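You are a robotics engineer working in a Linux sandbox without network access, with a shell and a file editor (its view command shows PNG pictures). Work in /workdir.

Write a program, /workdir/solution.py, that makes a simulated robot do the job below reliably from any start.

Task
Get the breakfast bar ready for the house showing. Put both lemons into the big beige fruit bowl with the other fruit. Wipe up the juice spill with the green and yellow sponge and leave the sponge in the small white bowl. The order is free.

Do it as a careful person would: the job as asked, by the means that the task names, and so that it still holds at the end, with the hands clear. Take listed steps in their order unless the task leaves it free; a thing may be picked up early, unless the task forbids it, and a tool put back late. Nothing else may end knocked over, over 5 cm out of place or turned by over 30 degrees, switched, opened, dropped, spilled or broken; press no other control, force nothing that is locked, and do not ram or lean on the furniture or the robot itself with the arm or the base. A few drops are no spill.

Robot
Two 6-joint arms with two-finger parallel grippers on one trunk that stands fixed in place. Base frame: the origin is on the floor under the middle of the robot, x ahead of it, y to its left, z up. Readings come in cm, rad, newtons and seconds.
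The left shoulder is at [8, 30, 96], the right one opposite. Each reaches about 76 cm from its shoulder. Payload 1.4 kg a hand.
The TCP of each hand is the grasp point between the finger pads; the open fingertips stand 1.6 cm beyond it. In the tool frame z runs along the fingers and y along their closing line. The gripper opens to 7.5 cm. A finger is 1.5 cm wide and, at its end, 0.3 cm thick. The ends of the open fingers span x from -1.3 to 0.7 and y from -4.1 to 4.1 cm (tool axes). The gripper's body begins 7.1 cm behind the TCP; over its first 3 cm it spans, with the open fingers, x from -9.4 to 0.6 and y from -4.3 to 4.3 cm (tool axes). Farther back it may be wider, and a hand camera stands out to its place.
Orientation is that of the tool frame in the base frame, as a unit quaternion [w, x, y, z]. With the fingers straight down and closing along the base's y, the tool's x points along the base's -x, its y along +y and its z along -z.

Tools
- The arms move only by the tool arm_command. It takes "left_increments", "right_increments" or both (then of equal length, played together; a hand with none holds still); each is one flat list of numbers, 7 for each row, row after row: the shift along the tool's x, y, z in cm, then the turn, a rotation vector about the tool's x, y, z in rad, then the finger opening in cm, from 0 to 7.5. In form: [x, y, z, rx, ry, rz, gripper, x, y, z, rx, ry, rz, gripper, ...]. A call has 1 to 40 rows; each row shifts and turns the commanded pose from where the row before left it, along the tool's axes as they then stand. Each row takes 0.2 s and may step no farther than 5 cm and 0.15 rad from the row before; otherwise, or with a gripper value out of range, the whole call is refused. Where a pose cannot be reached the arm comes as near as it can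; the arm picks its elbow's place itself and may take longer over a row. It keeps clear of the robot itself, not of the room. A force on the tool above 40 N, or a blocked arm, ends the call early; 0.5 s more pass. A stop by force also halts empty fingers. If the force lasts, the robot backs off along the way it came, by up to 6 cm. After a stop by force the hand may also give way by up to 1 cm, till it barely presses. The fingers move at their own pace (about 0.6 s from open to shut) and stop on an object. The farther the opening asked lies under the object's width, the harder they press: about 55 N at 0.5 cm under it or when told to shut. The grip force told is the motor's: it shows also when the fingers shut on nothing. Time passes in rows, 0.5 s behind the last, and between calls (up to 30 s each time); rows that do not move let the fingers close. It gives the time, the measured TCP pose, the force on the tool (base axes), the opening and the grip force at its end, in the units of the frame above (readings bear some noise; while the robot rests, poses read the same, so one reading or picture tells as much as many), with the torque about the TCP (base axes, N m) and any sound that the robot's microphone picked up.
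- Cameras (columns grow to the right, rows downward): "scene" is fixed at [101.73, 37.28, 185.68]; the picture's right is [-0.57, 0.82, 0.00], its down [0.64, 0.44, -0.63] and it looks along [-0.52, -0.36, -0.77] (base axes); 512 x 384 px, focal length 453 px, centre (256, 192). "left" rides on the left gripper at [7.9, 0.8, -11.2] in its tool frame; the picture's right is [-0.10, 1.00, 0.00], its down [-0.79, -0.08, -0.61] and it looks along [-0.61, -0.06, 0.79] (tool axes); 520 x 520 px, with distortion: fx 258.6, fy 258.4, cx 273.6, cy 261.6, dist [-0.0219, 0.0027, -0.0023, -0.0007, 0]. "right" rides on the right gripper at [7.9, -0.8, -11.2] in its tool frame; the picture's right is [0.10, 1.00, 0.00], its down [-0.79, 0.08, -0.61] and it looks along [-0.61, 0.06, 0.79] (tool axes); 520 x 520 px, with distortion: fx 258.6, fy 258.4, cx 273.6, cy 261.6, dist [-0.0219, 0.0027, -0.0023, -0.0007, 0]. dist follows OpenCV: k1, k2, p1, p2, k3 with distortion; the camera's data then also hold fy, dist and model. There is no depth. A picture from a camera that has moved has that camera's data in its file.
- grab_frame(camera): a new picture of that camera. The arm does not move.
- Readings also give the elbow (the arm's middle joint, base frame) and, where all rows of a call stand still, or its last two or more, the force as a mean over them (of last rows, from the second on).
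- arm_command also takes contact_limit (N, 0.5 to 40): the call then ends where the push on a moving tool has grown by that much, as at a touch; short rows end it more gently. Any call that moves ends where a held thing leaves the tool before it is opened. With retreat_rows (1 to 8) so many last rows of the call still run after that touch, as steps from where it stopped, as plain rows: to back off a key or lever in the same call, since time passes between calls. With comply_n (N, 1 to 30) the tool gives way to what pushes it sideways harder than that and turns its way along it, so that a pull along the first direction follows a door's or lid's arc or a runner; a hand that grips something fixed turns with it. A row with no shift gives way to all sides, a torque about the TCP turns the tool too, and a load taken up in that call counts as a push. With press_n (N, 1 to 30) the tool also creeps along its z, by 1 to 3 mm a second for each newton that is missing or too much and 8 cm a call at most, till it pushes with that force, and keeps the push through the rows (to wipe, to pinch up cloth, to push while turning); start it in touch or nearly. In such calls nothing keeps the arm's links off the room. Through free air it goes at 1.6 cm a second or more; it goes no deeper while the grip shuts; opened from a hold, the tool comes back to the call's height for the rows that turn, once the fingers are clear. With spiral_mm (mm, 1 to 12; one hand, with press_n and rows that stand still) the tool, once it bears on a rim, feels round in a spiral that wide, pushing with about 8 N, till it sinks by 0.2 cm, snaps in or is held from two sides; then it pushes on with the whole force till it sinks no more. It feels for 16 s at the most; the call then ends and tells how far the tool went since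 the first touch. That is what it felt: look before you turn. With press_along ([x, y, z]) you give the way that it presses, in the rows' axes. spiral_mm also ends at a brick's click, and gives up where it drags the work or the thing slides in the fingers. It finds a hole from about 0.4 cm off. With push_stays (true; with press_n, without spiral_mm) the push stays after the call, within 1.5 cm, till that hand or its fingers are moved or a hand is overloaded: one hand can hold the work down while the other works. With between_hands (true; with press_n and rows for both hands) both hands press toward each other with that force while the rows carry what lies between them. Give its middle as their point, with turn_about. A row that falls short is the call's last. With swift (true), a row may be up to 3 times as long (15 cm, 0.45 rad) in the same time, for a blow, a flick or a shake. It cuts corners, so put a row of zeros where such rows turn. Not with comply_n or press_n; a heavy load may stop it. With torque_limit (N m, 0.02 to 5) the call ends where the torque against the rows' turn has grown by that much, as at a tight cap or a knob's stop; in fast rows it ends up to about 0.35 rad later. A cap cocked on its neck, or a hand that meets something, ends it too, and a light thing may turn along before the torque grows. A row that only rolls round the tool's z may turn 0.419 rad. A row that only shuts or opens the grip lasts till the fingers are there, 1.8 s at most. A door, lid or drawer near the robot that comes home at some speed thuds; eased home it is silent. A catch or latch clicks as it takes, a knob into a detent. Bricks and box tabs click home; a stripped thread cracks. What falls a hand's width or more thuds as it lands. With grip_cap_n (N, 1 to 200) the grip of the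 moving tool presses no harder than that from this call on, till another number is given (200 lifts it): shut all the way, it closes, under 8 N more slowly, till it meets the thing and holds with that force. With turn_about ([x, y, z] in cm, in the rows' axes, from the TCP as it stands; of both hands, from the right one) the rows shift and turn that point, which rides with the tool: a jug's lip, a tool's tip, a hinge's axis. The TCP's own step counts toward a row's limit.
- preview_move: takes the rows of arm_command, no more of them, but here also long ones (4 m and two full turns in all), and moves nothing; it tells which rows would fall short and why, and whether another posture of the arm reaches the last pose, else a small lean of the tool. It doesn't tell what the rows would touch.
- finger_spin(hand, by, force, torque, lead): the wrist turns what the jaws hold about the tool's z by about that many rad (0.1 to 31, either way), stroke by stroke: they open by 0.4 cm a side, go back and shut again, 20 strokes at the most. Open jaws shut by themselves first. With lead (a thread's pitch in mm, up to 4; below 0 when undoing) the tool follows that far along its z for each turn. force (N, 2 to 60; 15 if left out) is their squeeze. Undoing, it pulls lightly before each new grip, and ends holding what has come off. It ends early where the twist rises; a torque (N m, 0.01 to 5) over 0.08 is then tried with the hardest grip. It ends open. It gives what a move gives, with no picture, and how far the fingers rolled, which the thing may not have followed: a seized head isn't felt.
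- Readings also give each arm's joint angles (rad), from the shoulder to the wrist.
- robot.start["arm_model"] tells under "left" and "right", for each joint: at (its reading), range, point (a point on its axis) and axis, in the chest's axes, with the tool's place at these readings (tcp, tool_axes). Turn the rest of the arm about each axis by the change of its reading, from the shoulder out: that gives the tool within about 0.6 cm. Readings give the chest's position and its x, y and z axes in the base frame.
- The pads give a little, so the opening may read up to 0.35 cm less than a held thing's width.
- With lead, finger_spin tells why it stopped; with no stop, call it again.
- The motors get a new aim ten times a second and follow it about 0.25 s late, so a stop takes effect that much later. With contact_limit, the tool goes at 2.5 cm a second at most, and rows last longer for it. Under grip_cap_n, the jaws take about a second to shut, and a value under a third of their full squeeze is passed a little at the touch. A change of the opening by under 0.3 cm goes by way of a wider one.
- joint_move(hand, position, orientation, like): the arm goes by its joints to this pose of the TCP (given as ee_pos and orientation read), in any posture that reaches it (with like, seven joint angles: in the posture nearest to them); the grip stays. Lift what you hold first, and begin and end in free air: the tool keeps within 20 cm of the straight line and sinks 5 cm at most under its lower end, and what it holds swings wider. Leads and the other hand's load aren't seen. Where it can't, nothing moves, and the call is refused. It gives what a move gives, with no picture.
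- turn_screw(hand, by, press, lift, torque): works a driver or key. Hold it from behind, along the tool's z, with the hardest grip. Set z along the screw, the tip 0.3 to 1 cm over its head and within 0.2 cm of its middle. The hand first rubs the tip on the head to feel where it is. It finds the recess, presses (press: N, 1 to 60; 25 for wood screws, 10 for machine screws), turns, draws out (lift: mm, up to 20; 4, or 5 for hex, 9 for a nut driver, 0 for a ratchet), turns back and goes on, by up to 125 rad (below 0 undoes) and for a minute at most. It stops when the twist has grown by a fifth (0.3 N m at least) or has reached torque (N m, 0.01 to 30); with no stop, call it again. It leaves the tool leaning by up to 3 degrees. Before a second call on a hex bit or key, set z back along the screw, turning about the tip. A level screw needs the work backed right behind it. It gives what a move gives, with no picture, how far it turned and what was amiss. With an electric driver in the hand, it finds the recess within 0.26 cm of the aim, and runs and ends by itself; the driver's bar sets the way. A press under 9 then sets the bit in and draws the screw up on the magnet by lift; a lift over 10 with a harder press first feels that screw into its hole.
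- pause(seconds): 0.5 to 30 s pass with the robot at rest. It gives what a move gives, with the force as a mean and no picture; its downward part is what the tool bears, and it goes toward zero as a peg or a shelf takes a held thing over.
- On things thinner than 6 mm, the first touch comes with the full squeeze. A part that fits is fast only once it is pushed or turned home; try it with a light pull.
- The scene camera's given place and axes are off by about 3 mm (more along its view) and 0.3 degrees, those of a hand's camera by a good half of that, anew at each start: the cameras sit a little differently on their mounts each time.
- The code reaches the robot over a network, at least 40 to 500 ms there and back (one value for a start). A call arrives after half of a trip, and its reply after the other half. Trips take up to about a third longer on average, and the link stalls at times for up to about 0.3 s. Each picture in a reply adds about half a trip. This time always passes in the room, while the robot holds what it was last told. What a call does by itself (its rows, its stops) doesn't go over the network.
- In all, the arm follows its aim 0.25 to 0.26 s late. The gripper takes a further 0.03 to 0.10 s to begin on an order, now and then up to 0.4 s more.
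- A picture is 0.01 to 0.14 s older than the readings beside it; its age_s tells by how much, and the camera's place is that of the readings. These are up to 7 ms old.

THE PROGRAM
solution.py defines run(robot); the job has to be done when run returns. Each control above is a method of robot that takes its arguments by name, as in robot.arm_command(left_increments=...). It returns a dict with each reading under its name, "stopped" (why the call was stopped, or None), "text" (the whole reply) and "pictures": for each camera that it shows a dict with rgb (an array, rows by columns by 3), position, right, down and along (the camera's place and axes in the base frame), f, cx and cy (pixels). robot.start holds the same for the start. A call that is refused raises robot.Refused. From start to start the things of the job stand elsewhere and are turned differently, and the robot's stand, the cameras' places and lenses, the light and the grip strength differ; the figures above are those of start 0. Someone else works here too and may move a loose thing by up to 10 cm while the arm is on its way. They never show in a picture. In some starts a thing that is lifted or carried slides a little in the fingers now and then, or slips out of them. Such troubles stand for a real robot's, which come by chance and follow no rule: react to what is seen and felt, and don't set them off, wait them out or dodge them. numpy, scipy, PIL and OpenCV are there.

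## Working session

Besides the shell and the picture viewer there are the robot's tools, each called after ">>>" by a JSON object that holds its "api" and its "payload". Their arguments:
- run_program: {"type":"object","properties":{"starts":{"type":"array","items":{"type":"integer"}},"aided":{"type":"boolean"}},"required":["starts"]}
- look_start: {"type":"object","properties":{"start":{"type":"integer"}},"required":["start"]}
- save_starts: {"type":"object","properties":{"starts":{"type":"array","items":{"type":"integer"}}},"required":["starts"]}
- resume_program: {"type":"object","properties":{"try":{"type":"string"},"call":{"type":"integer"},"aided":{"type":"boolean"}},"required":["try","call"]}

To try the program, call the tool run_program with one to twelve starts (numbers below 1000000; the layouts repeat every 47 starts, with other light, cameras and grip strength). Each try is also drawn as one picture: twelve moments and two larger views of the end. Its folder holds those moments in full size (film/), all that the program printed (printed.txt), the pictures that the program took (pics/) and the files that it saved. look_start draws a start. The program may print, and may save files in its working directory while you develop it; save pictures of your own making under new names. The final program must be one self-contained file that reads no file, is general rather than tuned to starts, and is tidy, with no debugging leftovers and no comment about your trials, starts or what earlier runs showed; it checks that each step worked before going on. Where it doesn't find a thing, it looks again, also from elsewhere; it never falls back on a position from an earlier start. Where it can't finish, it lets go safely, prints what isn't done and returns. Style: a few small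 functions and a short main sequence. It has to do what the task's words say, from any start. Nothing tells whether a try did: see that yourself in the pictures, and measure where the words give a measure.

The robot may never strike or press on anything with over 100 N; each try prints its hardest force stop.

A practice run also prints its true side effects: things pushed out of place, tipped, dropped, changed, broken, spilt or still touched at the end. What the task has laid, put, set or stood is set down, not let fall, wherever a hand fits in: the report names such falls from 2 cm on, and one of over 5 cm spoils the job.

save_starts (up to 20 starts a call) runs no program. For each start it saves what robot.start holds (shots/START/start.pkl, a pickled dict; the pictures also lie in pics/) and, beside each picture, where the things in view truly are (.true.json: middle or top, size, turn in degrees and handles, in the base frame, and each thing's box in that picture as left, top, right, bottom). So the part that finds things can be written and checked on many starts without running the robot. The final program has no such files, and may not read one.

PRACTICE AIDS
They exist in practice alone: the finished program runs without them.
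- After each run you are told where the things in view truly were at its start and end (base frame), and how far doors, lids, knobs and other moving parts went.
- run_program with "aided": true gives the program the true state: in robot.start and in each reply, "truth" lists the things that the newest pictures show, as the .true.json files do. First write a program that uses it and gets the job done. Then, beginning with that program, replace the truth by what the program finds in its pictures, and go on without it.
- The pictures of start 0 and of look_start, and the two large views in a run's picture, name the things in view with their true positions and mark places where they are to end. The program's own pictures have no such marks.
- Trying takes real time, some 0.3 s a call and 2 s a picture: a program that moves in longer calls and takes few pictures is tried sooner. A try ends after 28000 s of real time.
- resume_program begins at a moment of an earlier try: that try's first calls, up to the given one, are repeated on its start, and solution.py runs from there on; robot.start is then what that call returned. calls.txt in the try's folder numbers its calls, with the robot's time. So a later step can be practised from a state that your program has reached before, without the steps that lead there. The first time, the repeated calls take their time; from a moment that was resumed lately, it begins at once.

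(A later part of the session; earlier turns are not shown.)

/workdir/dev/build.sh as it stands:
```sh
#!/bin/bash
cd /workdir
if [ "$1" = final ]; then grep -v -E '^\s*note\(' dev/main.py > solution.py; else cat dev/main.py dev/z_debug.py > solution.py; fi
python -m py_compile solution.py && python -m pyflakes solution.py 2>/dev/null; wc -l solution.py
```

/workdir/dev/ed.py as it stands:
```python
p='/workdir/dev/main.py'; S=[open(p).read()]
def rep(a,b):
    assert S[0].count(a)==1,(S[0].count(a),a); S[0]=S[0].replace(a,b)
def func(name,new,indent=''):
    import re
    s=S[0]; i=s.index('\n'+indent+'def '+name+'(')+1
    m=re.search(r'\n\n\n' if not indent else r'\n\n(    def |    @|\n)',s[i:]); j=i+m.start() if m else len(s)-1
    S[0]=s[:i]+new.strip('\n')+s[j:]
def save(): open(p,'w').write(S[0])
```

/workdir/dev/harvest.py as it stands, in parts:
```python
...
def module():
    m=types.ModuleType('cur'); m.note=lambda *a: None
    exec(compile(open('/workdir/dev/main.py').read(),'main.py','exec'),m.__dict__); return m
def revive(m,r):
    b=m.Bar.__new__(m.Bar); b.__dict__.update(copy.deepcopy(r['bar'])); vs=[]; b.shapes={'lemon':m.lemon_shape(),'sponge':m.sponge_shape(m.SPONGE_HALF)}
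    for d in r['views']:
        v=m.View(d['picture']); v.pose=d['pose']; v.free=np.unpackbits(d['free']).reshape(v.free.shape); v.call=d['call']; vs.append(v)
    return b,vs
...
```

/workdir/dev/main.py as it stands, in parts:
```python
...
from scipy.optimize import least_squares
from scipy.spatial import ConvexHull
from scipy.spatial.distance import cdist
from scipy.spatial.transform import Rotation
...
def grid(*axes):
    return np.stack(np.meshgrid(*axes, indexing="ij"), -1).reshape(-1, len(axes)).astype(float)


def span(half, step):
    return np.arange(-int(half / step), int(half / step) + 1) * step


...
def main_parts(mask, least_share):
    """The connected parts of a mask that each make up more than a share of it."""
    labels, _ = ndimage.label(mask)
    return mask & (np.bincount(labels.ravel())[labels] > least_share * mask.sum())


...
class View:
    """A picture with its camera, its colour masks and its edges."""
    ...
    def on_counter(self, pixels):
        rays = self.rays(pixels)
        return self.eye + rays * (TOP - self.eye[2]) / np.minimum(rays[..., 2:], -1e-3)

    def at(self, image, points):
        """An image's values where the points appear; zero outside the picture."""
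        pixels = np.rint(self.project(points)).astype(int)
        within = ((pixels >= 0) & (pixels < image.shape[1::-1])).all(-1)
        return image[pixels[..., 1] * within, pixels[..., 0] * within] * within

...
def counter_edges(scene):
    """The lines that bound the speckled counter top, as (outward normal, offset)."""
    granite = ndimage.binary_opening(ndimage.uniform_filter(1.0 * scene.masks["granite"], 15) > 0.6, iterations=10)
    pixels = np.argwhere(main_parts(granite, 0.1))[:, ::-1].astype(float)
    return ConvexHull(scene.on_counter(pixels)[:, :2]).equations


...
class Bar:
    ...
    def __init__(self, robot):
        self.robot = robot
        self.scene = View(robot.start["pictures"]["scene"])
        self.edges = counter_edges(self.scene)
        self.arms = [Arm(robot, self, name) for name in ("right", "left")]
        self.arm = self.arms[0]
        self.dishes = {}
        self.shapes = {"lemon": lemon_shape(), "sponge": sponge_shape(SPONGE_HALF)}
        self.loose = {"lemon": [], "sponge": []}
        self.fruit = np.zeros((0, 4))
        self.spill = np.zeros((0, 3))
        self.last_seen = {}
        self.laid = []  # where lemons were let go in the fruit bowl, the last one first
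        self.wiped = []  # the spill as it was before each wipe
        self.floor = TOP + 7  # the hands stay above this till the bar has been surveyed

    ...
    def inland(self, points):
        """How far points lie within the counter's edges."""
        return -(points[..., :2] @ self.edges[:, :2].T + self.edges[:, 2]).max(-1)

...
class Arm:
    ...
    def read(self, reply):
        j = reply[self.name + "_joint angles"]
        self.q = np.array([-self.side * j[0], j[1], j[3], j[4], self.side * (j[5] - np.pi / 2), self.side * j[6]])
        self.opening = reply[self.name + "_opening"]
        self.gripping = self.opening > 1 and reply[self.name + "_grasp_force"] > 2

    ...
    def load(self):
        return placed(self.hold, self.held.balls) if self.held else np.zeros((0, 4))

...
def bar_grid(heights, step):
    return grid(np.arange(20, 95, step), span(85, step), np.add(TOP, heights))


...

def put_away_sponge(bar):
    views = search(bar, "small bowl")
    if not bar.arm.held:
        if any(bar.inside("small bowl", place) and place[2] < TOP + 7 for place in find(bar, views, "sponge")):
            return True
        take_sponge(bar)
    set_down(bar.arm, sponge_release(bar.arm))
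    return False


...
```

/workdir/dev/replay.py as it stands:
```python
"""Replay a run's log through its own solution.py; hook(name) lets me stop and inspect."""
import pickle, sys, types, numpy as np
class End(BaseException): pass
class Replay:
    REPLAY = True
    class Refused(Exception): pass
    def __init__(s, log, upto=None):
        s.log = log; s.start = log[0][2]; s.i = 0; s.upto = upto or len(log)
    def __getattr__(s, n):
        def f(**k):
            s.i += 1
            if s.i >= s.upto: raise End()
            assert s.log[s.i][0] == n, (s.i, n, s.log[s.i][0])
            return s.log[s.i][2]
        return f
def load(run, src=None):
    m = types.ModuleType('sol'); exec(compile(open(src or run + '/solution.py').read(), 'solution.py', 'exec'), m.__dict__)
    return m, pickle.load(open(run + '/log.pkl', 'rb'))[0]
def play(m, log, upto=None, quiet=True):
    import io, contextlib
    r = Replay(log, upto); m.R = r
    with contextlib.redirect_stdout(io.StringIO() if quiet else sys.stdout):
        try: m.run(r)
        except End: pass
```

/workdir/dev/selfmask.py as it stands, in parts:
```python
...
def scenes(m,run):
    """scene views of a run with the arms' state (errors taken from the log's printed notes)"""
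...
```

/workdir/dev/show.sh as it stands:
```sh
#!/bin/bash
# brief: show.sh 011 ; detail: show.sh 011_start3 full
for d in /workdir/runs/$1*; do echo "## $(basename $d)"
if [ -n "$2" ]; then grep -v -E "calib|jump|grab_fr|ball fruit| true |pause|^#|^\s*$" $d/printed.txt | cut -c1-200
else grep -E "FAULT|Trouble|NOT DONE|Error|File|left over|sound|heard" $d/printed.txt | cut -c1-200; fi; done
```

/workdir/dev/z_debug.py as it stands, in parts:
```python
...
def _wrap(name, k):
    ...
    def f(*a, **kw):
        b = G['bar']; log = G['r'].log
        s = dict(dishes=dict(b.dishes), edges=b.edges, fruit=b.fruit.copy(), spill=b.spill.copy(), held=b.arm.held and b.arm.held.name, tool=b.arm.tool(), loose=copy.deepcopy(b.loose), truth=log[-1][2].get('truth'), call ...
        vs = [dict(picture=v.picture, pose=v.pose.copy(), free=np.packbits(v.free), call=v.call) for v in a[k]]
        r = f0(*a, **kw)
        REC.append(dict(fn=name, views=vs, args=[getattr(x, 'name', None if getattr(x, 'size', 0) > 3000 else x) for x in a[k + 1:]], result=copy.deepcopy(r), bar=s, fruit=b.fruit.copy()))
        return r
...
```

View /tmp/m.png

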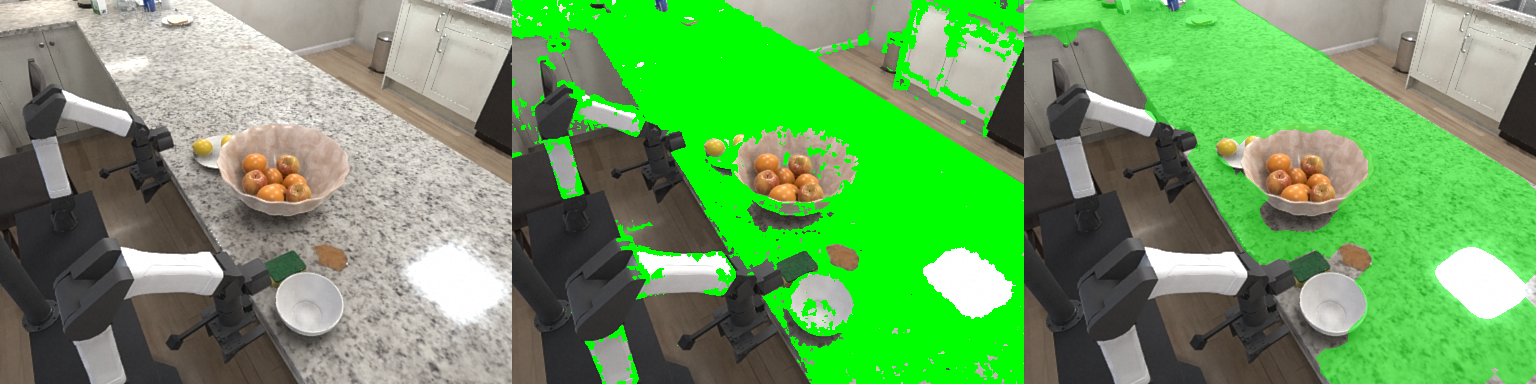

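```bash
cd /workdir/dev; cat > /tmp/ce0.py <<'E'
import sys,glob,os,pickle
out={}
for d in sorted(glob.glob('/workdir/runs/0*_start*')):
    s=int(d.split('start')[-1].split('_')[0])
    if s in out or not os.path.exists(d+'/log.pkl'): continue
    try:
        L=pickle.load(open(d+'/log.pkl','rb'))
        log=L[0] if isinstance(L,tuple) else L
        if log[0][2]['t']==0: out[s]=log[0][2]['pictures']['scene']
    except Exception as e: print(d,repr(e)[:80])
for d in glob.glob('/workdir/shots/*'):
    out[int(os.path.basename(d))]=pickle.load(open(d+'/start.pkl','rb'))['pictures']['scene']
pickle.dump(out,open('/workdir/dev/scenes.pkl','wb')); print(len(out))
E
python /tmp/ce0.py; cat > /tmp/ce.py <<'E'
import sys,glob,os,pickle; sys.path.insert(0,'/workdir/dev')
from harvest import *
from scipy import ndimage
import cv2
m=module()
S=pickle.load(open('/workdir/dev/scenes.pkl','rb'))
def near(e):
    out=[]
    for y in (-50,-25,0,25,50,75):
        xs=np.arange(0,140,0.5); d=-(np.c_[xs,xs*0+y]@e[:,:2].T+e[:,2]).max(1)
        out.append(xs[d>0].min() if (d>0).any() else -1)
    return np.array(out)
for s in sorted(S,key=lambda s:(s%47,s)):
    v=m.View(S[s]); e=m.counter_edges(v)
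    g=ndimage.binary_opening(ndimage.uniform_filter(1.0 * v.masks["granite"], 15) > 0.6, iterations=10)
    p=v.on_counter(np.argwhere(m.main_parts(g,0.1))[:,::-1].astype(float))[:,:2]
    e2=m.ConvexHull(p[abs(p[:,1])<90]).equations
    print(s%47,s,near(e),near(e2))
E
python /tmp/ce.py
```

```text
124
0 0 [41.  41.5 41.5 41.5 42.  -1. ] [41.  41.5 41.5 41.5 42.  -1. ]
0 94 [42.  42.  42.5 42.5 43.  -1. ] [42.  42.  42.5 42.5 43.  -1. ]
0 141 [42.  42.5 42.5 43.  43.  -1. ] [42.  42.5 42.5 43.  43.  -1. ]
0 188 [43.5 43.5 43.5 43.5 43.5 43.5] [43.5 43.5 43.5 43.5 43.5 43.5]
0 10011 [42.5 42.  42.  42.  42.  42. ] [42.5 42.  42.  42.  42.  42. ]
1 1 [37.5 38.5 39.5 40.5 41.5 53. ] [37.5 38.5 39.5 40.5 41.5 53. ]
1 48 [41.  40.  40.  40.  39.5 39.5] [41.  40.  40.  40.  39.5 39.5]
1 95 [42. 42. 42. 42. 42. -1.] [42. 42. 42. 42. 42. -1.]
1 142 [42. 42. 42. 42. 44. -1.] [42. 42. 42. 42. 44. -1.]
1 189 [41.5 41.  41.  40.5 40.  40. ] [41.5 41.5 41.5 41.5 44.5 49. ]
1 92920 [41.  41.  41.  41.5 56.  -1. ] [41.  41.  41.  41.5 56.  -1. ]
2 2 [42.  42.  42.  42.  42.  42.5] [42.  42.  42.  42.  42.  42.5]
2 49 [41.5 41.  41.  41.  41.  40.5] [41.5 41.  41.  41.  41.  41. ]
2 96 [41.5 41.5 41.5 41.5 42.  -1. ] [41.5 41.5 41.5 41.5 42.  -1. ]
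2 143 [41. 41. 41. 41. 41. -1.] [41. 41. 41. 41. 41. -1.]
2 190 [39.  38.  39.  40.5 41.5 -1. ] [39.  38.  39.  40.5 41.5 -1. ]
2 15089 [42. 42. 42. 42. 50. -1.] [42. 42. 42. 42. 50. -1.]
3 3 [47. 47. 47. 47. 47. -1.] [47. 47. 47. 47. 47. -1.]
3 97 [47. 47. 47. 47. 47. -1.] [47. 47. 47. 47. 47. -1.]
3 144 [47. 47. 47. 47. 47. -1.] [47. 47. 47. 47. 47. -1.]
3 191 [47.5 47.  46.5 46.  45.5 45. ] [47.5 47.  46.5 46.  45.5 45. ]
3 147630 [46.  45.5 45.5 46.  61.5 -1. ] [48.  46.5 45.5 46.  61.5 -1. ]
3 235144 [44.5 43.  41.5 40.  39.  37.5] [46. 46. 46. 46. 46. 46.]
4 4 [42.5 42.5 42.  42.  42.  -1. ] [42.5 42.5 42.  42.  42.  -1. ]
4 51 [41.5 42.  42.  42.  42.5 -1. ] [41.5 42.  42.  42.  42.5 -1. ]
4 145 [41.  40.  40.5 41.5 42.5 43. ] [41.  40.  40.5 41.5 42.5 43. ]
4 192 [41.5 40.5 40.5 41.  41.5 41.5] [41.5 40.5 40.5 41.  41.5 41.5]
4 208872 [42.  42.  42.  42.5 42.5 42.5] [42.  42.  42.  42.5 42.5 42.5]
5 5 [32.  32.  32.  32.  32.5 32.5] [32.  32.  32.  32.  32.5 32.5]
5 99 [32.  32.  32.  32.5 34.  -1. ] [32.  32.  32.  32.5 34.  -1. ]
5 146 [33.5 33.  33.  33.  32.5 -1. ] [33.5 33.  33.  33.  32.5 -1. ]
5 193 [30. 30. 30. 30. 31. -1.] [30. 30. 30. 30. 31. -1.]
5 14622 [32.5 32.  32.  32.  32.  -1. ] [32.5 32.  32.  32.  32.  -1. ]
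6 6 [41.  41.  41.5 41.5 42.  42. ] [41.  41.5 42.  42.5 43.  43.5]
6 53 [37.5 36.  34.5 33.  32.5 40. ] [38.5 36.5 35.  33.  32.5 40. ]
6 147 [41.  40.5 40.5 41.  41.5 42.5] [41.  40.5 40.5 41.  41.5 42.5]
6 194 [42.5 42.5 42.5 43.  43.  -1. ] [42.5 42.5 42.5 43.  43.  -1. ]
6 58004 [40.  40.5 40.5 41.  41.  41.5] [40.  40.5 40.5 41.  41.  41.5]
7 7 [42.  41.5 41.5 41.5 42.  42. ] [42.  41.5 41.5 41.5 42.  42. ]
7 54 [62.5 44.5 41.  40.5 40.5 40. ] [62.5 44.5 41.  41.  41.5 43.5]
7 101 [43.  43.5 43.5 43.5 43.5 -1. ] [43.  43.5 43.5 43.5 43.5 -1. ]
7 148 [-1.  42.  42.  41.5 41.  41. ] [-1.  42.  42.  41.5 41.5 41.5]
7 195 [42.5 42.5 42.  42.  42.  42. ] [42.5 42.5 42.  42.  42.  42. ]
7 464179 [37.  38.  38.5 39.  40.  43. ] [37.  38.  38.5 39.  40.  43. ]
8 8 [33.5 33.5 33.5 33.5 33.5 -1. ] [33.5 33.5 33.5 33.5 33.5 -1. ]
8 55 [32.  32.  32.5 32.5 33.  33. ] [32.  32.  32.5 32.5 33.  43. ]
8 149 [32.5 32.  32.  32.  32.  38.5] [32.5 32.  32.  32.  32.  38.5]
8 196 [31.5 31.  31.  31.  31.  39.5] [31.5 31.  31.  31.  31.  39.5]
8 365527 [33. 33. 33. 33. 33. -1.] [33. 33. 33. 33. 33. -1.]
9 9 [38.  37.5 37.5 37.5 37.5 -1. ] [38.  37.5 37.5 37.5 37.5 -1. ]
9 56 [37.5 37.  37.5 37.5 37.5 -1. ] [37.5 37.  37.5 37.5 37.5 -1. ]
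9 103 [35.5 36.  36.5 37.  51.  -1. ] [35.5 36.  36.5 37.  51.  -1. ]
9 150 [37.5 37.  37.5 38.  38.5 39. ] [37.5 37.  37.5 38.  38.5 39. ]
9 197 [37.5 37.5 37.  37.  37.  -1. ] [37.5 37.5 37.  37.  37.  -1. ]
9 1983 [38. 38. 38. 38. 38. -1.] [38. 38. 38. 38. 38. -1.]
10 10 [59.  31.5 31.5 31.5 31.5 31. ] [59.  31.5 31.5 31.5 31.5 32.5]
10 57 [31.5 31.  31.5 31.5 31.5 33.5] [32.  31.  31.5 31.5 31.5 33.5]
10 151 [33.  32.5 32.5 32.  32.  32. ] [33.  32.5 32.5 32.  32.  32. ]
10 198 [33.  32.5 33.  33.  33.  33. ] [33.  32.5 33.  33.  33.  33. ]
10 42545 [33. 33. 33. 33. 33. 33.] [33.  33.  33.  33.5 33.5 34. ]
11 11 [43. 43. 43. 43. 43. -1.] [43. 43. 43. 43. 43. -1.]
11 152 [41.  40.  38.5 37.5 37.  36. ] [41.  40.  38.5 38.5 39.5 40.5]
11 199 [40.5 39.  39.5 40.5 41.  42. ] [40.5 39.  39.5 40.5 41.  42. ]
11 246 [42.5 43.  43.  43.5 43.5 -1. ] [42.5 43.  43.  43.5 43.5 -1. ]
11 293 [41.5 41.5 41.5 41.5 42.5 -1. ] [41.5 41.5 41.5 41.5 42.5 -1. ]
11 26096 [42.5 42.5 42.  42.  42.5 -1. ] [42.5 42.5 42.  42.  42.5 -1. ]
12 12 [31.5 31.  31.  31.  31.5 32. ] [31.5 31.  31.  31.  31.5 32. ]
12 59 [33. 33. 33. 33. 33. -1.] [33. 33. 33. 33. 33. -1.]
12 106 [32.5 31.5 31.5 32.  32.5 33. ] [32.5 31.5 31.5 32.  32.5 33. ]
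12 153 [31.5 29.5 30.  30.5 31.  32. ] [31.5 29.5 30.  30.5 31.5 32.5]
12 200 [33.  33.  33.  33.  32.5 35. ] [33.  33.  33.  33.  32.5 35. ]
12 705012 [31.  28.5 27.5 26.5 26.  25. ] [31.  28.5 27.5 26.5 26.  25. ]
13 13 [31.5 32.  32.  32.  56.5 -1. ] [31.5 32.  32.  32.  56.5 -1. ]
13 154 [32.5 32.  32.  32.5 57.  -1. ] [32.5 32.  32.  32.5 57.  -1. ]
13 201 [32.  32.  31.5 31.5 31.5 31.5] [32. 32. 32. 32. 33. 45.]
13 564060 [33.  32.5 32.5 33.  33.  33. ] [33.  32.5 33.  33.  33.  33.5]
14 14 [42.5 42.5 42.5 42.5 66.  -1. ] [42.5 42.5 42.5 42.5 66.  -1. ]
14 61 [41.5 40.  39.5 38.5 37.5 37.5] [41.5 40.  39.5 38.5 37.5 38.5]
14 155 [41.  41.  41.5 41.5 42.  42.5] [41.  41.  41.5 41.5 42.  42.5]
14 202 [42.5 42.5 42.5 42.5 42.  -1. ] [42.5 42.5 42.5 42.5 42.  -1. ]
14 760474 [43. 43. 43. 43. 43. -1.] [43. 43. 43. 43. 43. -1.]
15 15 [32.  31.5 31.5 31.5 31.5 31.5] [32. 32. 32. 32. 32. 32.]
15 156 [30.5 30.  30.5 31.  31.5 32. ] [30.5 30.  30.5 31.  31.5 32. ]
15 203 [31.  31.  31.  31.5 32.  -1. ] [31.  31.  31.  31.5 32.  -1. ]
15 3634 [33.  33.  33.  33.5 33.5 -1. ] [33.  33.  33.  33.5 33.5 -1. ]
16 16 [32.5 32.5 32.  32.  32.  73. ] [32.5 32.5 32.  32.  32.  73. ]
16 63 [30.5 30.5 30.5 30.5 31.  -1. ] [30.5 30.5 30.5 30.5 31.  -1. ]
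16 157 [46.5 32.5 32.5 32.5 32.5 32.5] [46.5 32.5 32.5 32.5 32.5 36. ]
16 940533 [42.5 32.  31.5 31.5 31.  31. ] [42.5 32.  32.  32.  32.  40. ]
17 17 [32.5 32.5 32.5 32.5 32.5 -1. ] [32.5 32.5 32.5 32.5 32.5 -1. ]
17 64 [31.5 32.  32.  32.  32.5 -1. ] [31.5 32.  32.  32.  32.5 -1. ]
17 205 [30.5 31.  31.  31.  31.  32. ] [30.5 31.  31.  31.  31.  32. ]
17 3025 [32.  32.5 32.5 32.5 32.5 33. ] [32.  32.5 32.5 32.5 32.5 33. ]
18 18 [32.5 32.  32.  31.5 32.5 -1. ] [32.5 32.  32.  31.5 32.5 -1. ]
18 65 [32.5 33.  33.  33.5 33.5 -1. ] [32.5 33.  33.  33.5 33.5 -1. ]
18 417754 [33.  32.5 33.  33.  33.  -1. ] [33.  32.5 33.  33.  33.  -1. ]
19 19 [39.5 39.5 39.5 39.5 40.5 -1. ] [39.5 39.5 39.5 39.5 40.5 -1. ]
19 66 [42.  42.  42.  42.  41.5 41.5] [42. 42. 42. 42. 42. 42.]
19 160 [41.  40.5 40.  40.  42.5 -1. ] [41.  40.5 40.  40.  42.5 -1. ]
19 207 [41.5 41.  41.  40.5 40.5 40.5] [41.5 41.  41.  40.5 40.5 41. ]
19 254 [42.5 42.5 42.5 42.5 42.5 -1. ] [42.5 42.5 42.5 42.5 42.5 -1. ]
19 127765 [42.5 42.5 42.5 42.  42.  42. ] [42.5 42.5 42.5 42.5 42.5 42. ]
20 20 [40.5 40.  40.  39.5 39.  39. ] [40.5 40.  40.  39.5 39.5 39. ]
20 67 [43.  42.5 42.  41.5 41.  40.5] [43.5 44.  45.  46.  47.  48.5]
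20 114 [42.5 42.  42.  42.  42.  42. ] [42.5 42.  42.  42.  42.  42. ]
20 161 [46.  38.5 34.5 30.5 26.5 22.5] [46.  41.  40.  39.5 38.5 37.5]
21 21 [41.  41.  40.5 40.5 40.5 -1. ] [41.  41.  40.5 40.5 40.5 -1. ]
21 68 [41.  40.5 40.5 40.  40.  40. ] [41.  41.  40.5 40.5 40.5 41. ]
22 22 [31.5 31.5 31.  31.  30.5 30.5] [31.5 31.5 31.5 31.5 32.  32.5]
23 23 [43.  42.5 42.5 42.5 62.  -1. ] [43.  42.5 42.5 42.5 62.  -1. ]
24 24 [42.  41.5 41.5 41.5 41.5 41.5] [42.  41.5 41.5 41.5 41.5 41.5]
24 71 [41.5 40.5 40.5 41.  41.  41.5] [41.5 40.5 40.5 41.  41.  41.5]
24 118 [40.  40.5 41.  41.5 41.5 -1. ] [40.  40.5 41.  41.5 41.5 -1. ]
25 25 [43. 43. 43. 43. 43. -1.] [43. 43. 43. 43. 43. -1.]
25 72 [41.5 41.5 42.  42.  42.  42. ] [41.5 41.5 42.  42.  42.  42. ]
26 26 [31.5 31.5 31.5 31.  31.5 46. ] [32.  31.5 31.5 31.  31.5 46. ]
26 73 [30.  30.  30.5 31.5 32.  -1. ] [30.  30.  30.5 31.5 32.  -1. ]
27 27 [42.  41.5 42.  42.5 42.5 43. ] [42.  41.5 42.  42.5 42.5 43. ]
27 74 [51.  41.5 41.  40.5 40.5 40. ] [51.  41.5 41.5 41.5 41.5 41.5]
27 121 [43.  42.5 42.  42.  41.5 41. ] [43.  42.5 42.  42.  41.5 41. ]
27 168 [42.  42.  42.  42.  41.5 -1. ] [42.  42.  42.  42.  41.5 -1. ]
28 28 [31. 31. 31. 31. 31. 43.] [31.5 31.  31.  31.  31.  43. ]
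29 29 [32.5 32.  32.  32.5 33.  -1. ] [32.5 32.  32.  32.5 33.  -1. ]
30 30 [42.  42.  41.5 41.5 41.  41. ] [42. 42. 42. 42. 42. 42.]
```

```bash
cd /workdir/dev; cat > /tmp/ce.py <<'E'
import sys,glob,os,pickle; sys.path.insert(0,'/workdir/dev')
from harvest import *
from scipy import ndimage
import cv2
m=module()
S=pickle.load(open('/workdir/dev/scenes.pkl','rb'))
ims=[]
for s in (53,705012,152,1,464179,54,148,10,14):
    v=m.View(S[s])
    g=ndimage.binary_opening(ndimage.uniform_filter(1.0 * v.masks["granite"], 15) > 0.6, iterations=10)
    g2=m.main_parts(g,0.1)
    b=v.rgb.copy(); b[g2]=(b[g2]*0.7+[0,70,0]).astype(np.uint8)
    M=v.masks['spill']; b[M&~ndimage.binary_erosion(M)]=(255,0,255)
    cv2.putText(b,str(s),(5,15),0,0.5,(0,255,255)); ims.append(b)
cv2.imwrite('/tmp/m.png',np.vstack([np.hstack(ims[i:i+3]) for i in (0,3,6)])[...,::-1])
E
python /tmp/ce.py
```

```text
(no output)
```

View /tmp/m.png

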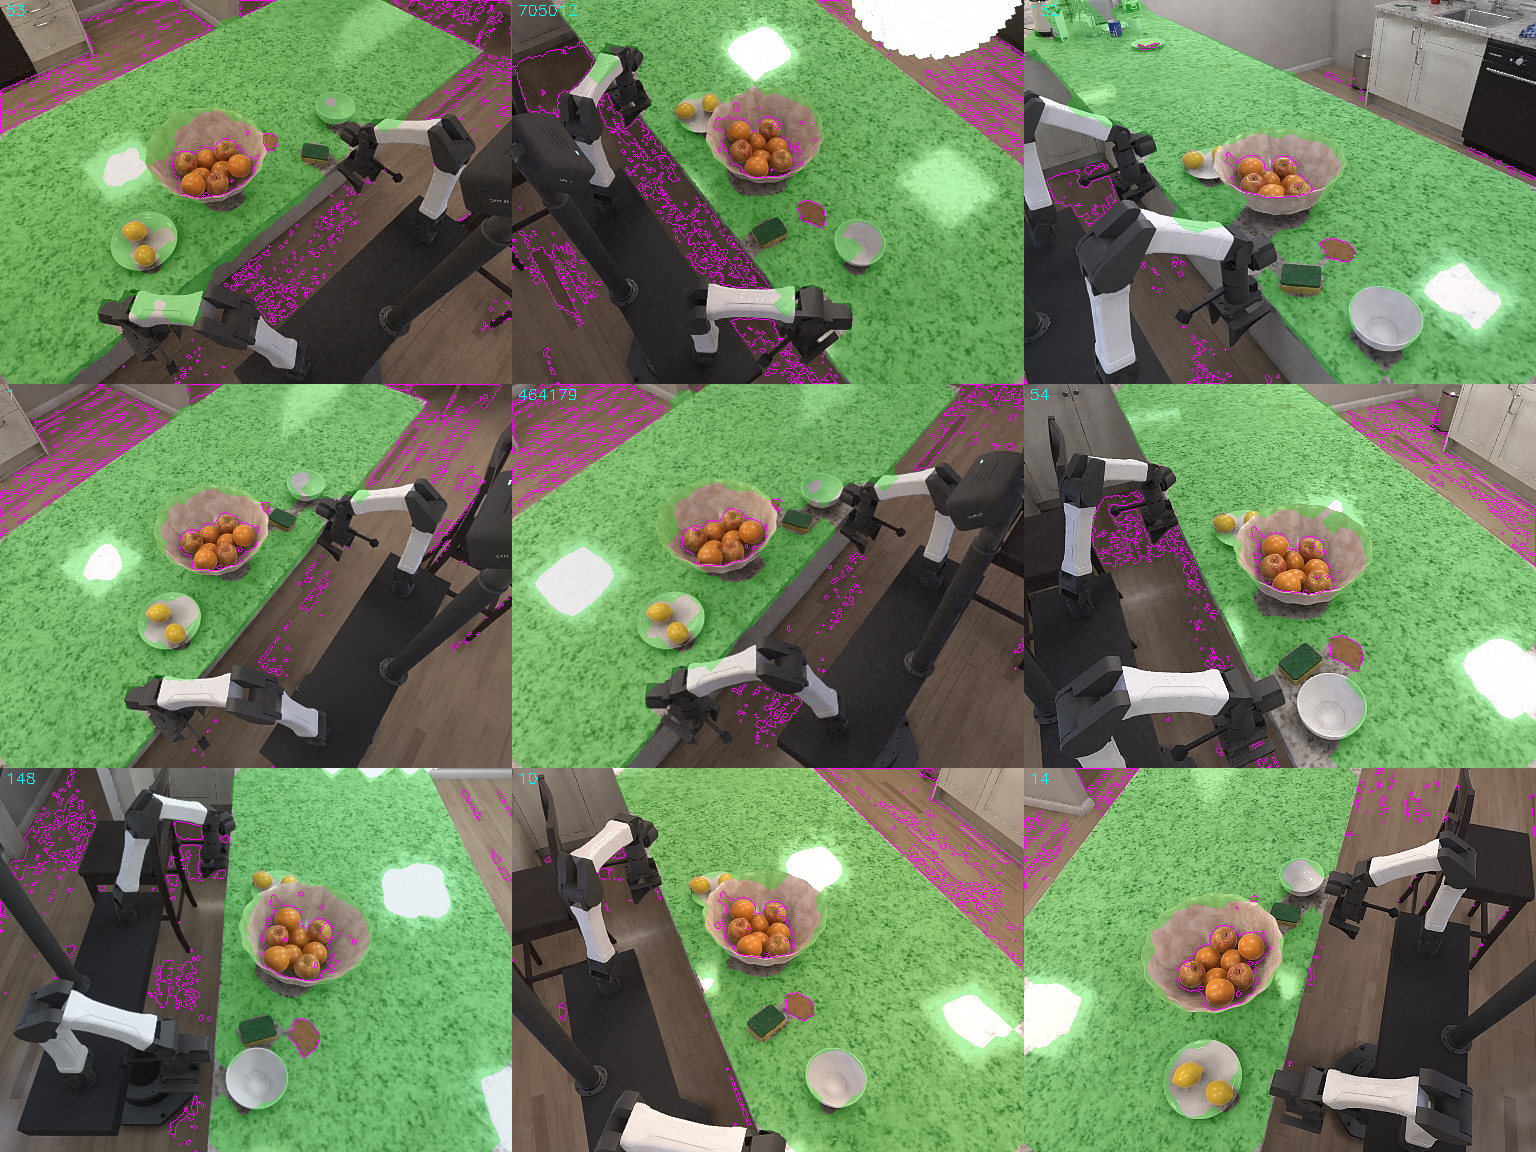

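```bash
cd /workdir/dev; cat > /tmp/ce.py <<'E'
import sys,glob,os,pickle; sys.path.insert(0,'/workdir/dev')
from harvest import *
from scipy import ndimage
import cv2,collections
m=module()
S=pickle.load(open('/workdir/dev/scenes.pkl','rb'))
def edge(scene,k):
    granite = ndimage.uniform_filter(1.0 * scene.masks["granite"], 15) > 0.6
    points = m.bar_grid([0], 1.0)
    angles, offsets = m.grid(m.span(0.4, 0.02), np.arange(20, 60)).T
    edges = np.array([np.cos(angles), np.sin(angles), offsets])
    return edges[:, (scene.at(granite - k, points) @ (points[:, :2] @ edges[:2] > offsets)).argmax()]
out=collections.defaultdict(list)
for s in sorted(S,key=lambda s:(s%47,s)):
    v=m.View(S[s]); e=m.counter_edges(v)
    ys=np.arange(-150,0.); d=-(np.c_[ys*0+70,ys]@e[:,:2].T+e[:,2]).max(1); yend=ys[d>0].min()
    vis=v.at(v.free,np.array([70,yend-6,92.5]))
    r=[edge(v,k) for k in (0.35,)]
    out[s%47].append(' '.join(f'{x[2]:.0f}/{x[1]:+.2f}' for x in r)+(f' end{yend:.0f}' if vis else ''))
for k in out: print(k,' | '.join(out[k]))
E
python /tmp/ce.py; for r in 67 114 202 61 20; do echo "## $r"; ./show.sh 026_start$r full | awk '/wipe_up_spill/{exit} 1' | grep -E "hollows|plan|ball lemon|hold" | grep -A3 hollows; done
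```

```text
0 41/+0.00 | 42/+0.00 | 42/+0.00 | 43/+0.00 | 42/+0.00
1 41/+0.00 | 40/+0.00 | 41/+0.00 | 41/+0.00 | 41/+0.00 | 41/+0.00 end-139
2 41/+0.00 | 41/+0.00 | 41/+0.00 | 41/+0.00 | 41/+0.00 | 42/+0.00
3 47/+0.00 | 47/+0.00 | 46/+0.00 | 47/+0.00 | 45/+0.00 end-139 | 48/-0.02
4 42/+0.00 | 42/+0.00 | 42/-0.02 | 41/+0.00 | 42/+0.00
5 32/+0.00 | 31/+0.00 | 32/+0.00 | 31/+0.00 | 32/+0.02
6 42/-0.02 | 39/+0.00 end-126 | 41/+0.00 | 42/+0.00 | 41/+0.00 end-128
7 42/-0.02 | 41/+0.00 | 43/+0.00 | 41/+0.00 | 42/+0.00 | 40/+0.00
8 33/+0.00 | 32/+0.00 | 32/+0.02 | 31/+0.00 end-140 | 32/+0.00
9 37/+0.00 | 37/+0.00 | 36/+0.00 | 38/+0.00 | 37/+0.00 | 37/+0.00
10 31/+0.00 | 31/+0.00 | 32/+0.00 | 32/+0.00 | 33/+0.00
11 43/+0.02 | 41/+0.00 | 41/+0.00 | 43/+0.00 | 42/+0.00 | 42/+0.00
12 31/+0.00 | 32/+0.00 | 32/+0.00 | 32/+0.00 | 32/+0.00 | 31/+0.00
13 31/+0.02 end-139 | 32/+0.00 | 32/-0.02 | 32/+0.00
14 42/+0.00 | 41/+0.00 | 41/+0.00 | 42/+0.00 | 42/+0.00 end-138
15 31/+0.00 | 31/+0.00 | 31/+0.00 | 32/+0.00
16 32/+0.02 | 31/+0.00 | 32/+0.00 | 31/+0.00
17 32/+0.00 | 32/+0.00 | 31/+0.00 | 32/+0.00
18 32/+0.00 | 33/+0.00 | 32/+0.00
19 40/+0.00 | 41/+0.00 | 41/+0.00 | 41/+0.00 | 42/+0.00 | 42/+0.00
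20 42/-0.04 | 45/-0.04 | 42/+0.00 | 42/+0.02
21 40/+0.00 | 41/-0.02
22 31/+0.00
23 42/+0.00
24 41/+0.00 | 41/+0.00 | 41/+0.00
25 42/+0.00 end-139 | 42/+0.00
26 31/+0.00 end-141 | 31/+0.00
27 42/+0.00 | 41/+0.00 | 42/+0.00 | 41/+0.00
28 31/+0.02 end-130
29 32/+0.00
30 41/+0.00
## 67
    hollows [[-10.2, 7.2, 11.9], [-12.8, -1.2, 12.0], [2.0, 10.0, 8.2], [0.0, 0.0, 10.7], [-4.2, -11.5, 11.1], [10.0, -0.8, 8.2], [7.2, -7.2, 8.3]]
    plan 2.04 5.02 [ 55.58   2.11 105.19] y [ 0.23  0.95 -0.19] z [ 0.71 -0.3  -0.64] gap 0.0
    hold [-0.57  0.   -0.17] [-0.43 -0.12 -0.07]
    ball lemon [ 56.6    1.4  103.43] 0.56
--
    hollows [[-9.8, 5.0, 9.3], [2.2, 9.8, 8.0], [0.8, 5.0, 11.4], [-1.5, -2.8, 8.1], [-3.5, -12.0, 11.4], [7.5, -7.0, 8.3], [10.2, -0.8, 8.3]]
    plan 10.19 12.13 [ 58.65   9.28 104.55] y [0.2  0.97 0.16] z [ 0.78 -0.06 -0.62] gap 0.2
    ball lemon [ 56.6    1.4  103.43] 0.51
    ball lemon [ 58.6    9.8  104.55] 0.44
## 114
    hollows [[-10.2, 6.8, 11.1], [-11.5, -2.0, 10.5], [2.5, 10.2, 8.7], [0.2, -0.5, 10.2], [-3.2, -11.8, 11.0], [10.2, -0.2, 8.3], [7.8, -6.8, 8.4]]
    plan 4.43 5.51 [ 56.59   8.24 105.25] y [0.24 0.96 0.16] z [ 0.78 -0.09 -0.62] gap 0.4
    hold [-0.36 -0.   -0.07] [-0.11 -0.34  0.09]
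    ball lemon [ 56.6   8.6 105.2] 0.5
--
    hollows [[-11.8, -1.8, 10.7], [2.8, 10.5, 9.1], [0.5, 0.2, 10.2], [-3.2, -11.8, 11.0], [10.2, -0.2, 8.3], [7.8, -6.8, 8.4]]
    plan 4.16 7.04 [ 54.99  -0.42 104.5 ] y [ 0.27  0.94 -0.19] z [ 0.69 -0.33 -0.64] gap 0.02
    hold [-0.7 -0.  -0.3] [-0.66 -0.04 -0.27]
    ball lemon [ 57.     8.6  104.64] 0.51
## 202
    hollows [[-10.2, 7.8, 12.1], [-12.2, -1.2, 11.1], [2.2, 10.5, 8.9], [-0.5, 0.0, 9.6], [-3.8, -11.2, 10.6], [9.8, -0.2, 7.9], [7.2, -6.8, 7.9]]
    plan 2.73 4.62 [ 56.54   7.66 105.46] y [0.25 0.96 0.16] z [ 0.78 -0.1  -0.62] gap 0.21
    ball lemon [ 57.     7.8  103.64] 0.56
    ball lemon [64.5 31.5 95.4] 0.62
--
    hollows [[-7.0, 12.0, 14.3], [-11.8, -1.5, 10.7], [2.5, 10.5, 9.2], [-0.5, -0.2, 9.9], [-3.5, -11.5, 10.7], [9.8, 0.0, 7.8], [7.2, -6.8, 7.9]]
    plan 4.41 4.84 [ 60.71  11.87 107.65] y [0.23 0.96 0.13] z [ 0.84 -0.13 -0.52] gap 0.62
    hold [-0.33 -0.   -0.09] [-0.26  0.09 -0.02]
    ball lemon [ 60.6  12.6 106.6] 0.49
## 61
    hollows [[-10.2, 7.8, 12.1], [-12.2, -1.2, 11.1], [2.2, 10.5, 8.9], [0.8, 5.5, 11.2], [0.0, -0.2, 10.1], [-3.5, -11.2, 10.4], [9.8, -0.2, 7.9], [7.5, -6.5, 7.9]]
    plan 2.74 5.39 [ 56.54   8.09 105.26] y [0.24 0.96 0.16] z [ 0.78 -0.1  -0.62] gap 0.06
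    ball lemon [ 56.6   8.2 104.2] 0.61
    ball lemon [64.5 31.5 96.1] 0.57
--
    hollows [[-7.0, 12.0, 14.3], [-12.2, -1.2, 11.1], [2.5, 10.5, 9.0], [-0.2, -0.2, 10.2], [-3.8, -11.2, 10.6], [9.5, -0.5, 7.5], [7.2, -6.8, 7.9]]
    plan 4.33 5.9 [ 60.63  12.28 107.43] y [0.43 0.9  0.  ] z [ 0.76 -0.36 -0.54] gap 0.28
    ball lemon [ 56.6    7.8  104.33] 0.51
    ball lemon [ 61.8   13.4  106.29] 0.5
## 20
    hollows [[-10.5, 6.5, 11.2], [-12.2, -2.5, 11.4], [-1.0, 2.8, 4.3], [-1.0, 2.5, 4.3], [-0.8, 2.8, 4.3], [-0.8, 2.5, 4.3], [2.0, 10.0, 8.2], [-3.8, -12.0, 11.5]]
    plan 1.86 4.43 [ 54.43  -0.7  104.94] y [ 0.26  0.95 -0.19] z [ 0.7  -0.32 -0.64] gap 0.09
    hold [-0.21 -0.   -0.03] [ 0.02 -0.14  0.13]
    ball lemon [ 54.8   -0.2  103.43] 0.48
--
    hollows [[-10.5, 6.5, 11.2], [-1.0, 3.0, 4.3], [-0.8, 3.2, 4.3], [-0.8, 3.0, 4.3], [-0.5, 3.5, 4.3], [-0.5, 3.2, 4.3], [-0.5, 3.0, 4.3], [2.0, 10.2, 8.4]]
    plan 4.75 5.74 [ 56.31   7.59 105.12] y [0.24 0.96 0.16] z [ 0.78 -0.09 -0.62] gap 0.42
    hold [-0.46 -0.   -0.36] [-0.32  0.13 -0.24]
    ball lemon [ 56.4    8.2  105.01] 0.41
```

```bash
cd /workdir/dev; cp main.py old/main_026.py; cat > /tmp/e.py <<'E'
from ed import *
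rep("from scipy.spatial import ConvexHull\n","")
func('counter_edges','''
def counter_edge(scene):
    """The line that best parts the speckled counter top from the floor, as (inward normal, offset)."""
    points = bar_grid([0], 1.0)
    votes = scene.at((ndimage.uniform_filter(1.0 * scene.masks["granite"], 15) > 0.6) - 0.35, points)
    angles, offsets = grid(span(0.4, 0.02), np.arange(20, 60)).T
    lines = np.array([np.cos(angles), np.sin(angles), offsets])
    return lines[:, (votes @ (points[:, :2] @ lines[:2] > offsets)).argmax()]
''')
rep("self.edges = counter_edges(self.scene)","self.edge = counter_edge(self.scene)")
rep('''        """How far points lie within the counter's edges."""
        return -(points[..., :2] @ self.edges[:, :2].T + self.edges[:, 2]).max(-1)''','''        """How far points lie beyond the counter's near edge."""
        return points[..., :2] @ self.edge[:2] - self.edge[2]''')
rep('''def put_away_sponge(bar):
''','''def put_away_sponge(bar):
    bar.spill = bar.spill[:0]
''')
save()
E
PYTHONPATH=. python /tmp/e.py; sed -i 's/edges=b.edges/edge=b.edge/' z_debug.py; grep -n "\.edges" *.py | grep -v "^a_\|^b_"; ./build.sh
```

```text
harvest.py:15:        b=B[0]; return dict(dishes=dict(b.dishes),edges=b.edges,fruit=b.fruit.copy(),spill=b.spill.copy(),held=b.arm.held and b.arm.held.name,tool=b.arm.tool(),loose=copy.deepcopy(b.loose),truth=log[m.R.i][2].get('truth'),call=m.R.i)
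main.py:206:        self.edges = (ndimage.gaussian_filter((slope ** 2).sum(-1), 1)
main.py:244:        return -(self.at(self.edges, curves) * np.exp(-2j * heading)).real
1227 solution.py
```

```bash
cd /workdir/dev; python - <<'E'
s=open('harvest.py').read()
s=s.replace("    for d in r['views']:\n        v=m.View","    if 'edges' in r['bar']:\n        e=r['bar']['edges']; xs=np.arange(0,140,0.5); b.edge=np.array([1,0,xs[-(np.c_[xs,xs*0]@e[:,:2].T+e[:,2]).max(1)>0].min()])\n    for d in r['views']:\n        v=m.View")
open('harvest.py','w').write(s)
import numpy as np
r=np.random.default_rng(5)
x=[int(47*r.integers(7,21000)+i%31) for i in range(160)]
for i in range(0,160,20): print(x[i:i+20])
E
```

```text
[662136, 794583, 22656, 797499, 462907, 508780, 622145, 282289, 966798, 53542, 274537, 378596, 563871, 403367, 129640, 44994, 1332, 48427, 147175, 986173]
[188772, 644015, 740601, 231733, 278828, 429464, 260077, 961553, 175667, 886026, 787374, 833263, 114493, 387470, 619980, 486783, 657300, 667970, 654388, 60309]
[946636, 548500, 891789, 268147, 357025, 868245, 184725, 63701, 369249, 670473, 120950, 858804, 336823, 224635, 537515, 883859, 872486, 860878, 302707, 18593]
[768103, 698403, 761024, 1505, 37649, 496981, 330978, 431136, 919185, 200838, 521238, 320925, 291363, 795768, 151493, 312563, 117514, 147360, 277598, 689507]
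[572149, 442900, 167622, 788634, 789434, 232720, 59244, 315865, 144410, 789533, 512939, 500626, 287012, 499939, 954853, 233357, 758113, 14668, 309923, 921112]
[859966, 84984, 832097, 833978, 447545, 363275, 967649, 938651, 668496, 394440, 207710, 924273, 265522, 549074, 665964, 237278, 311304, 731861, 195122, 665734]
[932319, 675418, 637913, 457998, 955322, 219256, 351421, 632717, 646348, 105990, 160417, 683293, 829793, 627224, 921351, 371828, 325628, 788203, 40857, 191775]
[190648, 385558, 155118, 787645, 835586, 375739, 29256, 704083, 106620, 604680, 169132, 928794, 668838, 978804, 609056, 714353, 371254, 798391, 111769, 151156]
```

>>> {"api": "save_starts", "payload": {"starts": [662136,794583,22656,797499,462907,508780,622145,282289,966798,53542,274537,378596,563871,403367,129640,44994,1332,48427,147175,986173]}}

```text
shots/662136: start.pkl, pics/000_scene.true.json, pics/000_right.true.json, pics/000_left.true.json
shots/794583: start.pkl, pics/000_scene.true.json, pics/000_right.true.json, pics/000_left.true.json
shots/22656: start.pkl, pics/000_scene.true.json, pics/000_right.true.json, pics/000_left.true.json
shots/797499: start.pkl, pics/000_scene.true.json, pics/000_right.true.json, pics/000_left.true.json
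shots/462907: start.pkl, pics/000_scene.true.json, pics/000_right.true.json, pics/000_left.true.json
shots/508780: start.pkl, pics/000_scene.true.json, pics/000_right.true.json, pics/000_left.true.json
shots/622145: start.pkl, pics/000_scene.true.json, pics/000_right.true.json, pics/000_left.true.json
shots/282289: start.pkl, pics/000_scene.true.json, pics/000_right.true.json, pics/000_left.true.json
shots/966798: start.pkl, pics/000_scene.true.json, pics/000_right.true.json, pics/000_left.true.json
shots/53542: start.pkl, pics/000_scene.true.json, pics/000_right.true.json, pics/000_left.true.json
shots/274537: start.pkl, pics/000_scene.true.json, pics/000_right.true.json, pics/000_left.true.json
shots/378596: start.pkl, pics/000_scene.true.json, pics/000_right.true.json, pics/000_left.true.json
shots/563871: start.pkl, pics/000_scene.true.json, pics/000_right.true.json, pics/000_left.true.json
shots/403367: start.pkl, pics/000_scene.true.json, pics/000_right.true.json, pics/000_left.true.json
shots/129640: start.pkl, pics/000_scene.true.json, pics/000_right.true.json, pics/000_left.true.json
shots/44994: start.pkl, pics/000_scene.true.json, pics/000_right.true.json, pics/000_left.true.json
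shots/1332: start.pkl, pics/000_scene.true.json, pics/000_right.true.json, pics/000_left.true.json
shots/48427: start.pkl, pics/000_scene.true.json, pics/000_right.true.json, pics/000_left.true.json
shots/147175: start.pkl, pics/000_scene.true.json, pics/000_right.true.json, pics/000_left.true.json
shots/986173: start.pkl, pics/000_scene.true.json, pics/000_right.true.json, pics/000_left.true.json
```

>>> {"api": "save_starts", "payload": {"starts": [188772,644015,740601,231733,278828,429464,260077,961553,175667,886026,787374,833263,114493,387470,619980,486783,657300,667970,654388,60309]}}

```text
shots/188772: start.pkl, pics/000_scene.true.json, pics/000_right.true.json, pics/000_left.true.json
shots/644015: start.pkl, pics/000_scene.true.json, pics/000_right.true.json, pics/000_left.true.json
shots/740601: start.pkl, pics/000_scene.true.json, pics/000_right.true.json, pics/000_left.true.json
shots/231733: start.pkl, pics/000_scene.true.json, pics/000_right.true.json, pics/000_left.true.json
shots/278828: start.pkl, pics/000_scene.true.json, pics/000_right.true.json, pics/000_left.true.json
shots/429464: start.pkl, pics/000_scene.true.json, pics/000_right.true.json, pics/000_left.true.json
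shots/260077: start.pkl, pics/000_scene.true.json, pics/000_right.true.json, pics/000_left.true.json
shots/961553: start.pkl, pics/000_scene.true.json, pics/000_right.true.json, pics/000_left.true.json
shots/175667: start.pkl, pics/000_scene.true.json, pics/000_right.true.json, pics/000_left.true.json
shots/886026: start.pkl, pics/000_scene.true.json, pics/000_right.true.json, pics/000_left.true.json
shots/787374: start.pkl, pics/000_scene.true.json, pics/000_right.true.json, pics/000_left.true.json
shots/833263: start.pkl, pics/000_scene.true.json, pics/000_right.true.json, pics/000_left.true.json
shots/114493: start.pkl, pics/000_scene.true.json, pics/000_right.true.json, pics/000_left.true.json
shots/387470: start.pkl, pics/000_scene.true.json, pics/000_right.true.json, pics/000_left.true.json
shots/619980: start.pkl, pics/000_scene.true.json, pics/000_right.true.json, pics/000_left.true.json
shots/486783: start.pkl, pics/000_scene.true.json, pics/000_right.true.json, pics/000_left.true.json
shots/657300: start.pkl, pics/000_scene.true.json, pics/000_right.true.json, pics/000_left.true.json
shots/667970: start.pkl, pics/000_scene.true.json, pics/000_right.true.json, pics/000_left.true.json
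shots/654388: start.pkl, pics/000_scene.true.json, pics/000_right.true.json, pics/000_left.true.json
shots/60309: start.pkl, pics/000_scene.true.json, pics/000_right.true.json, pics/000_left.true.json
```

>>> {"api": "save_starts", "payload": {"starts": [946636,548500,891789,268147,357025,868245,184725,63701,369249,670473,120950,858804,336823,224635,537515,883859,872486,860878,302707,18593]}}

```text
shots/946636: start.pkl, pics/000_scene.true.json, pics/000_right.true.json, pics/000_left.true.json
shots/548500: start.pkl, pics/000_scene.true.json, pics/000_right.true.json, pics/000_left.true.json
shots/891789: start.pkl, pics/000_scene.true.json, pics/000_right.true.json, pics/000_left.true.json
shots/268147: start.pkl, pics/000_scene.true.json, pics/000_right.true.json, pics/000_left.true.json
shots/357025: start.pkl, pics/000_scene.true.json, pics/000_right.true.json, pics/000_left.true.json
shots/868245: start.pkl, pics/000_scene.true.json, pics/000_right.true.json, pics/000_left.true.json
shots/184725: start.pkl, pics/000_scene.true.json, pics/000_right.true.json, pics/000_left.true.json
shots/63701: start.pkl, pics/000_scene.true.json, pics/000_right.true.json, pics/000_left.true.json
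shots/369249: start.pkl, pics/000_scene.true.json, pics/000_right.true.json, pics/000_left.true.json
shots/670473: start.pkl, pics/000_scene.true.json, pics/000_right.true.json, pics/000_left.true.json
shots/120950: start.pkl, pics/000_scene.true.json, pics/000_right.true.json, pics/000_left.true.json
shots/858804: start.pkl, pics/000_scene.true.json, pics/000_right.true.json, pics/000_left.true.json
shots/336823: start.pkl, pics/000_scene.true.json, pics/000_right.true.json, pics/000_left.true.json
shots/224635: start.pkl, pics/000_scene.true.json, pics/000_right.true.json, pics/000_left.true.json
shots/537515: start.pkl, pics/000_scene.true.json, pics/000_right.true.json, pics/000_left.true.json
shots/883859: start.pkl, pics/000_scene.true.json, pics/000_right.true.json, pics/000_left.true.json
shots/872486: start.pkl, pics/000_scene.true.json, pics/000_right.true.json, pics/000_left.true.json
shots/860878: start.pkl, pics/000_scene.true.json, pics/000_right.true.json, pics/000_left.true.json
shots/302707: start.pkl, pics/000_scene.true.json, pics/000_right.true.json, pics/000_left.true.json
shots/18593: start.pkl, pics/000_scene.true.json, pics/000_right.true.json, pics/000_left.true.json
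```

>>> {"api": "save_starts", "payload": {"starts": [768103,698403,761024,1505,37649,496981,330978,431136,919185,200838,521238,320925,291363,795768,151493,312563,117514,147360,277598,689507]}}

```text
shots/768103: start.pkl, pics/000_scene.true.json, pics/000_right.true.json, pics/000_left.true.json
shots/698403: start.pkl, pics/000_scene.true.json, pics/000_right.true.json, pics/000_left.true.json
shots/761024: start.pkl, pics/000_scene.true.json, pics/000_right.true.json, pics/000_left.true.json
shots/1505: start.pkl, pics/000_scene.true.json, pics/000_right.true.json, pics/000_left.true.json
shots/37649: start.pkl, pics/000_scene.true.json, pics/000_right.true.json, pics/000_left.true.json
shots/496981: start.pkl, pics/000_scene.true.json, pics/000_right.true.json, pics/000_left.true.json
shots/330978: start.pkl, pics/000_scene.true.json, pics/000_right.true.json, pics/000_left.true.json
shots/431136: start.pkl, pics/000_scene.true.json, pics/000_right.true.json, pics/000_left.true.json
shots/919185: start.pkl, pics/000_scene.true.json, pics/000_right.true.json, pics/000_left.true.json
shots/200838: start.pkl, pics/000_scene.true.json, pics/000_right.true.json, pics/000_left.true.json
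shots/521238: start.pkl, pics/000_scene.true.json, pics/000_right.true.json, pics/000_left.true.json
shots/320925: start.pkl, pics/000_scene.true.json, pics/000_right.true.json, pics/000_left.true.json
shots/291363: start.pkl, pics/000_scene.true.json, pics/000_right.true.json, pics/000_left.true.json
shots/795768: start.pkl, pics/000_scene.true.json, pics/000_right.true.json, pics/000_left.true.json
shots/151493: start.pkl, pics/000_scene.true.json, pics/000_right.true.json, pics/000_left.true.json
shots/312563: start.pkl, pics/000_scene.true.json, pics/000_right.true.json, pics/000_left.true.json
shots/117514: start.pkl, pics/000_scene.true.json, pics/000_right.true.json, pics/000_left.true.json
shots/147360: start.pkl, pics/000_scene.true.json, pics/000_right.true.json, pics/000_left.true.json
shots/277598: start.pkl, pics/000_scene.true.json, pics/000_right.true.json, pics/000_left.true.json
shots/689507: start.pkl, pics/000_scene.true.json, pics/000_right.true.json, pics/000_left.true.json
```

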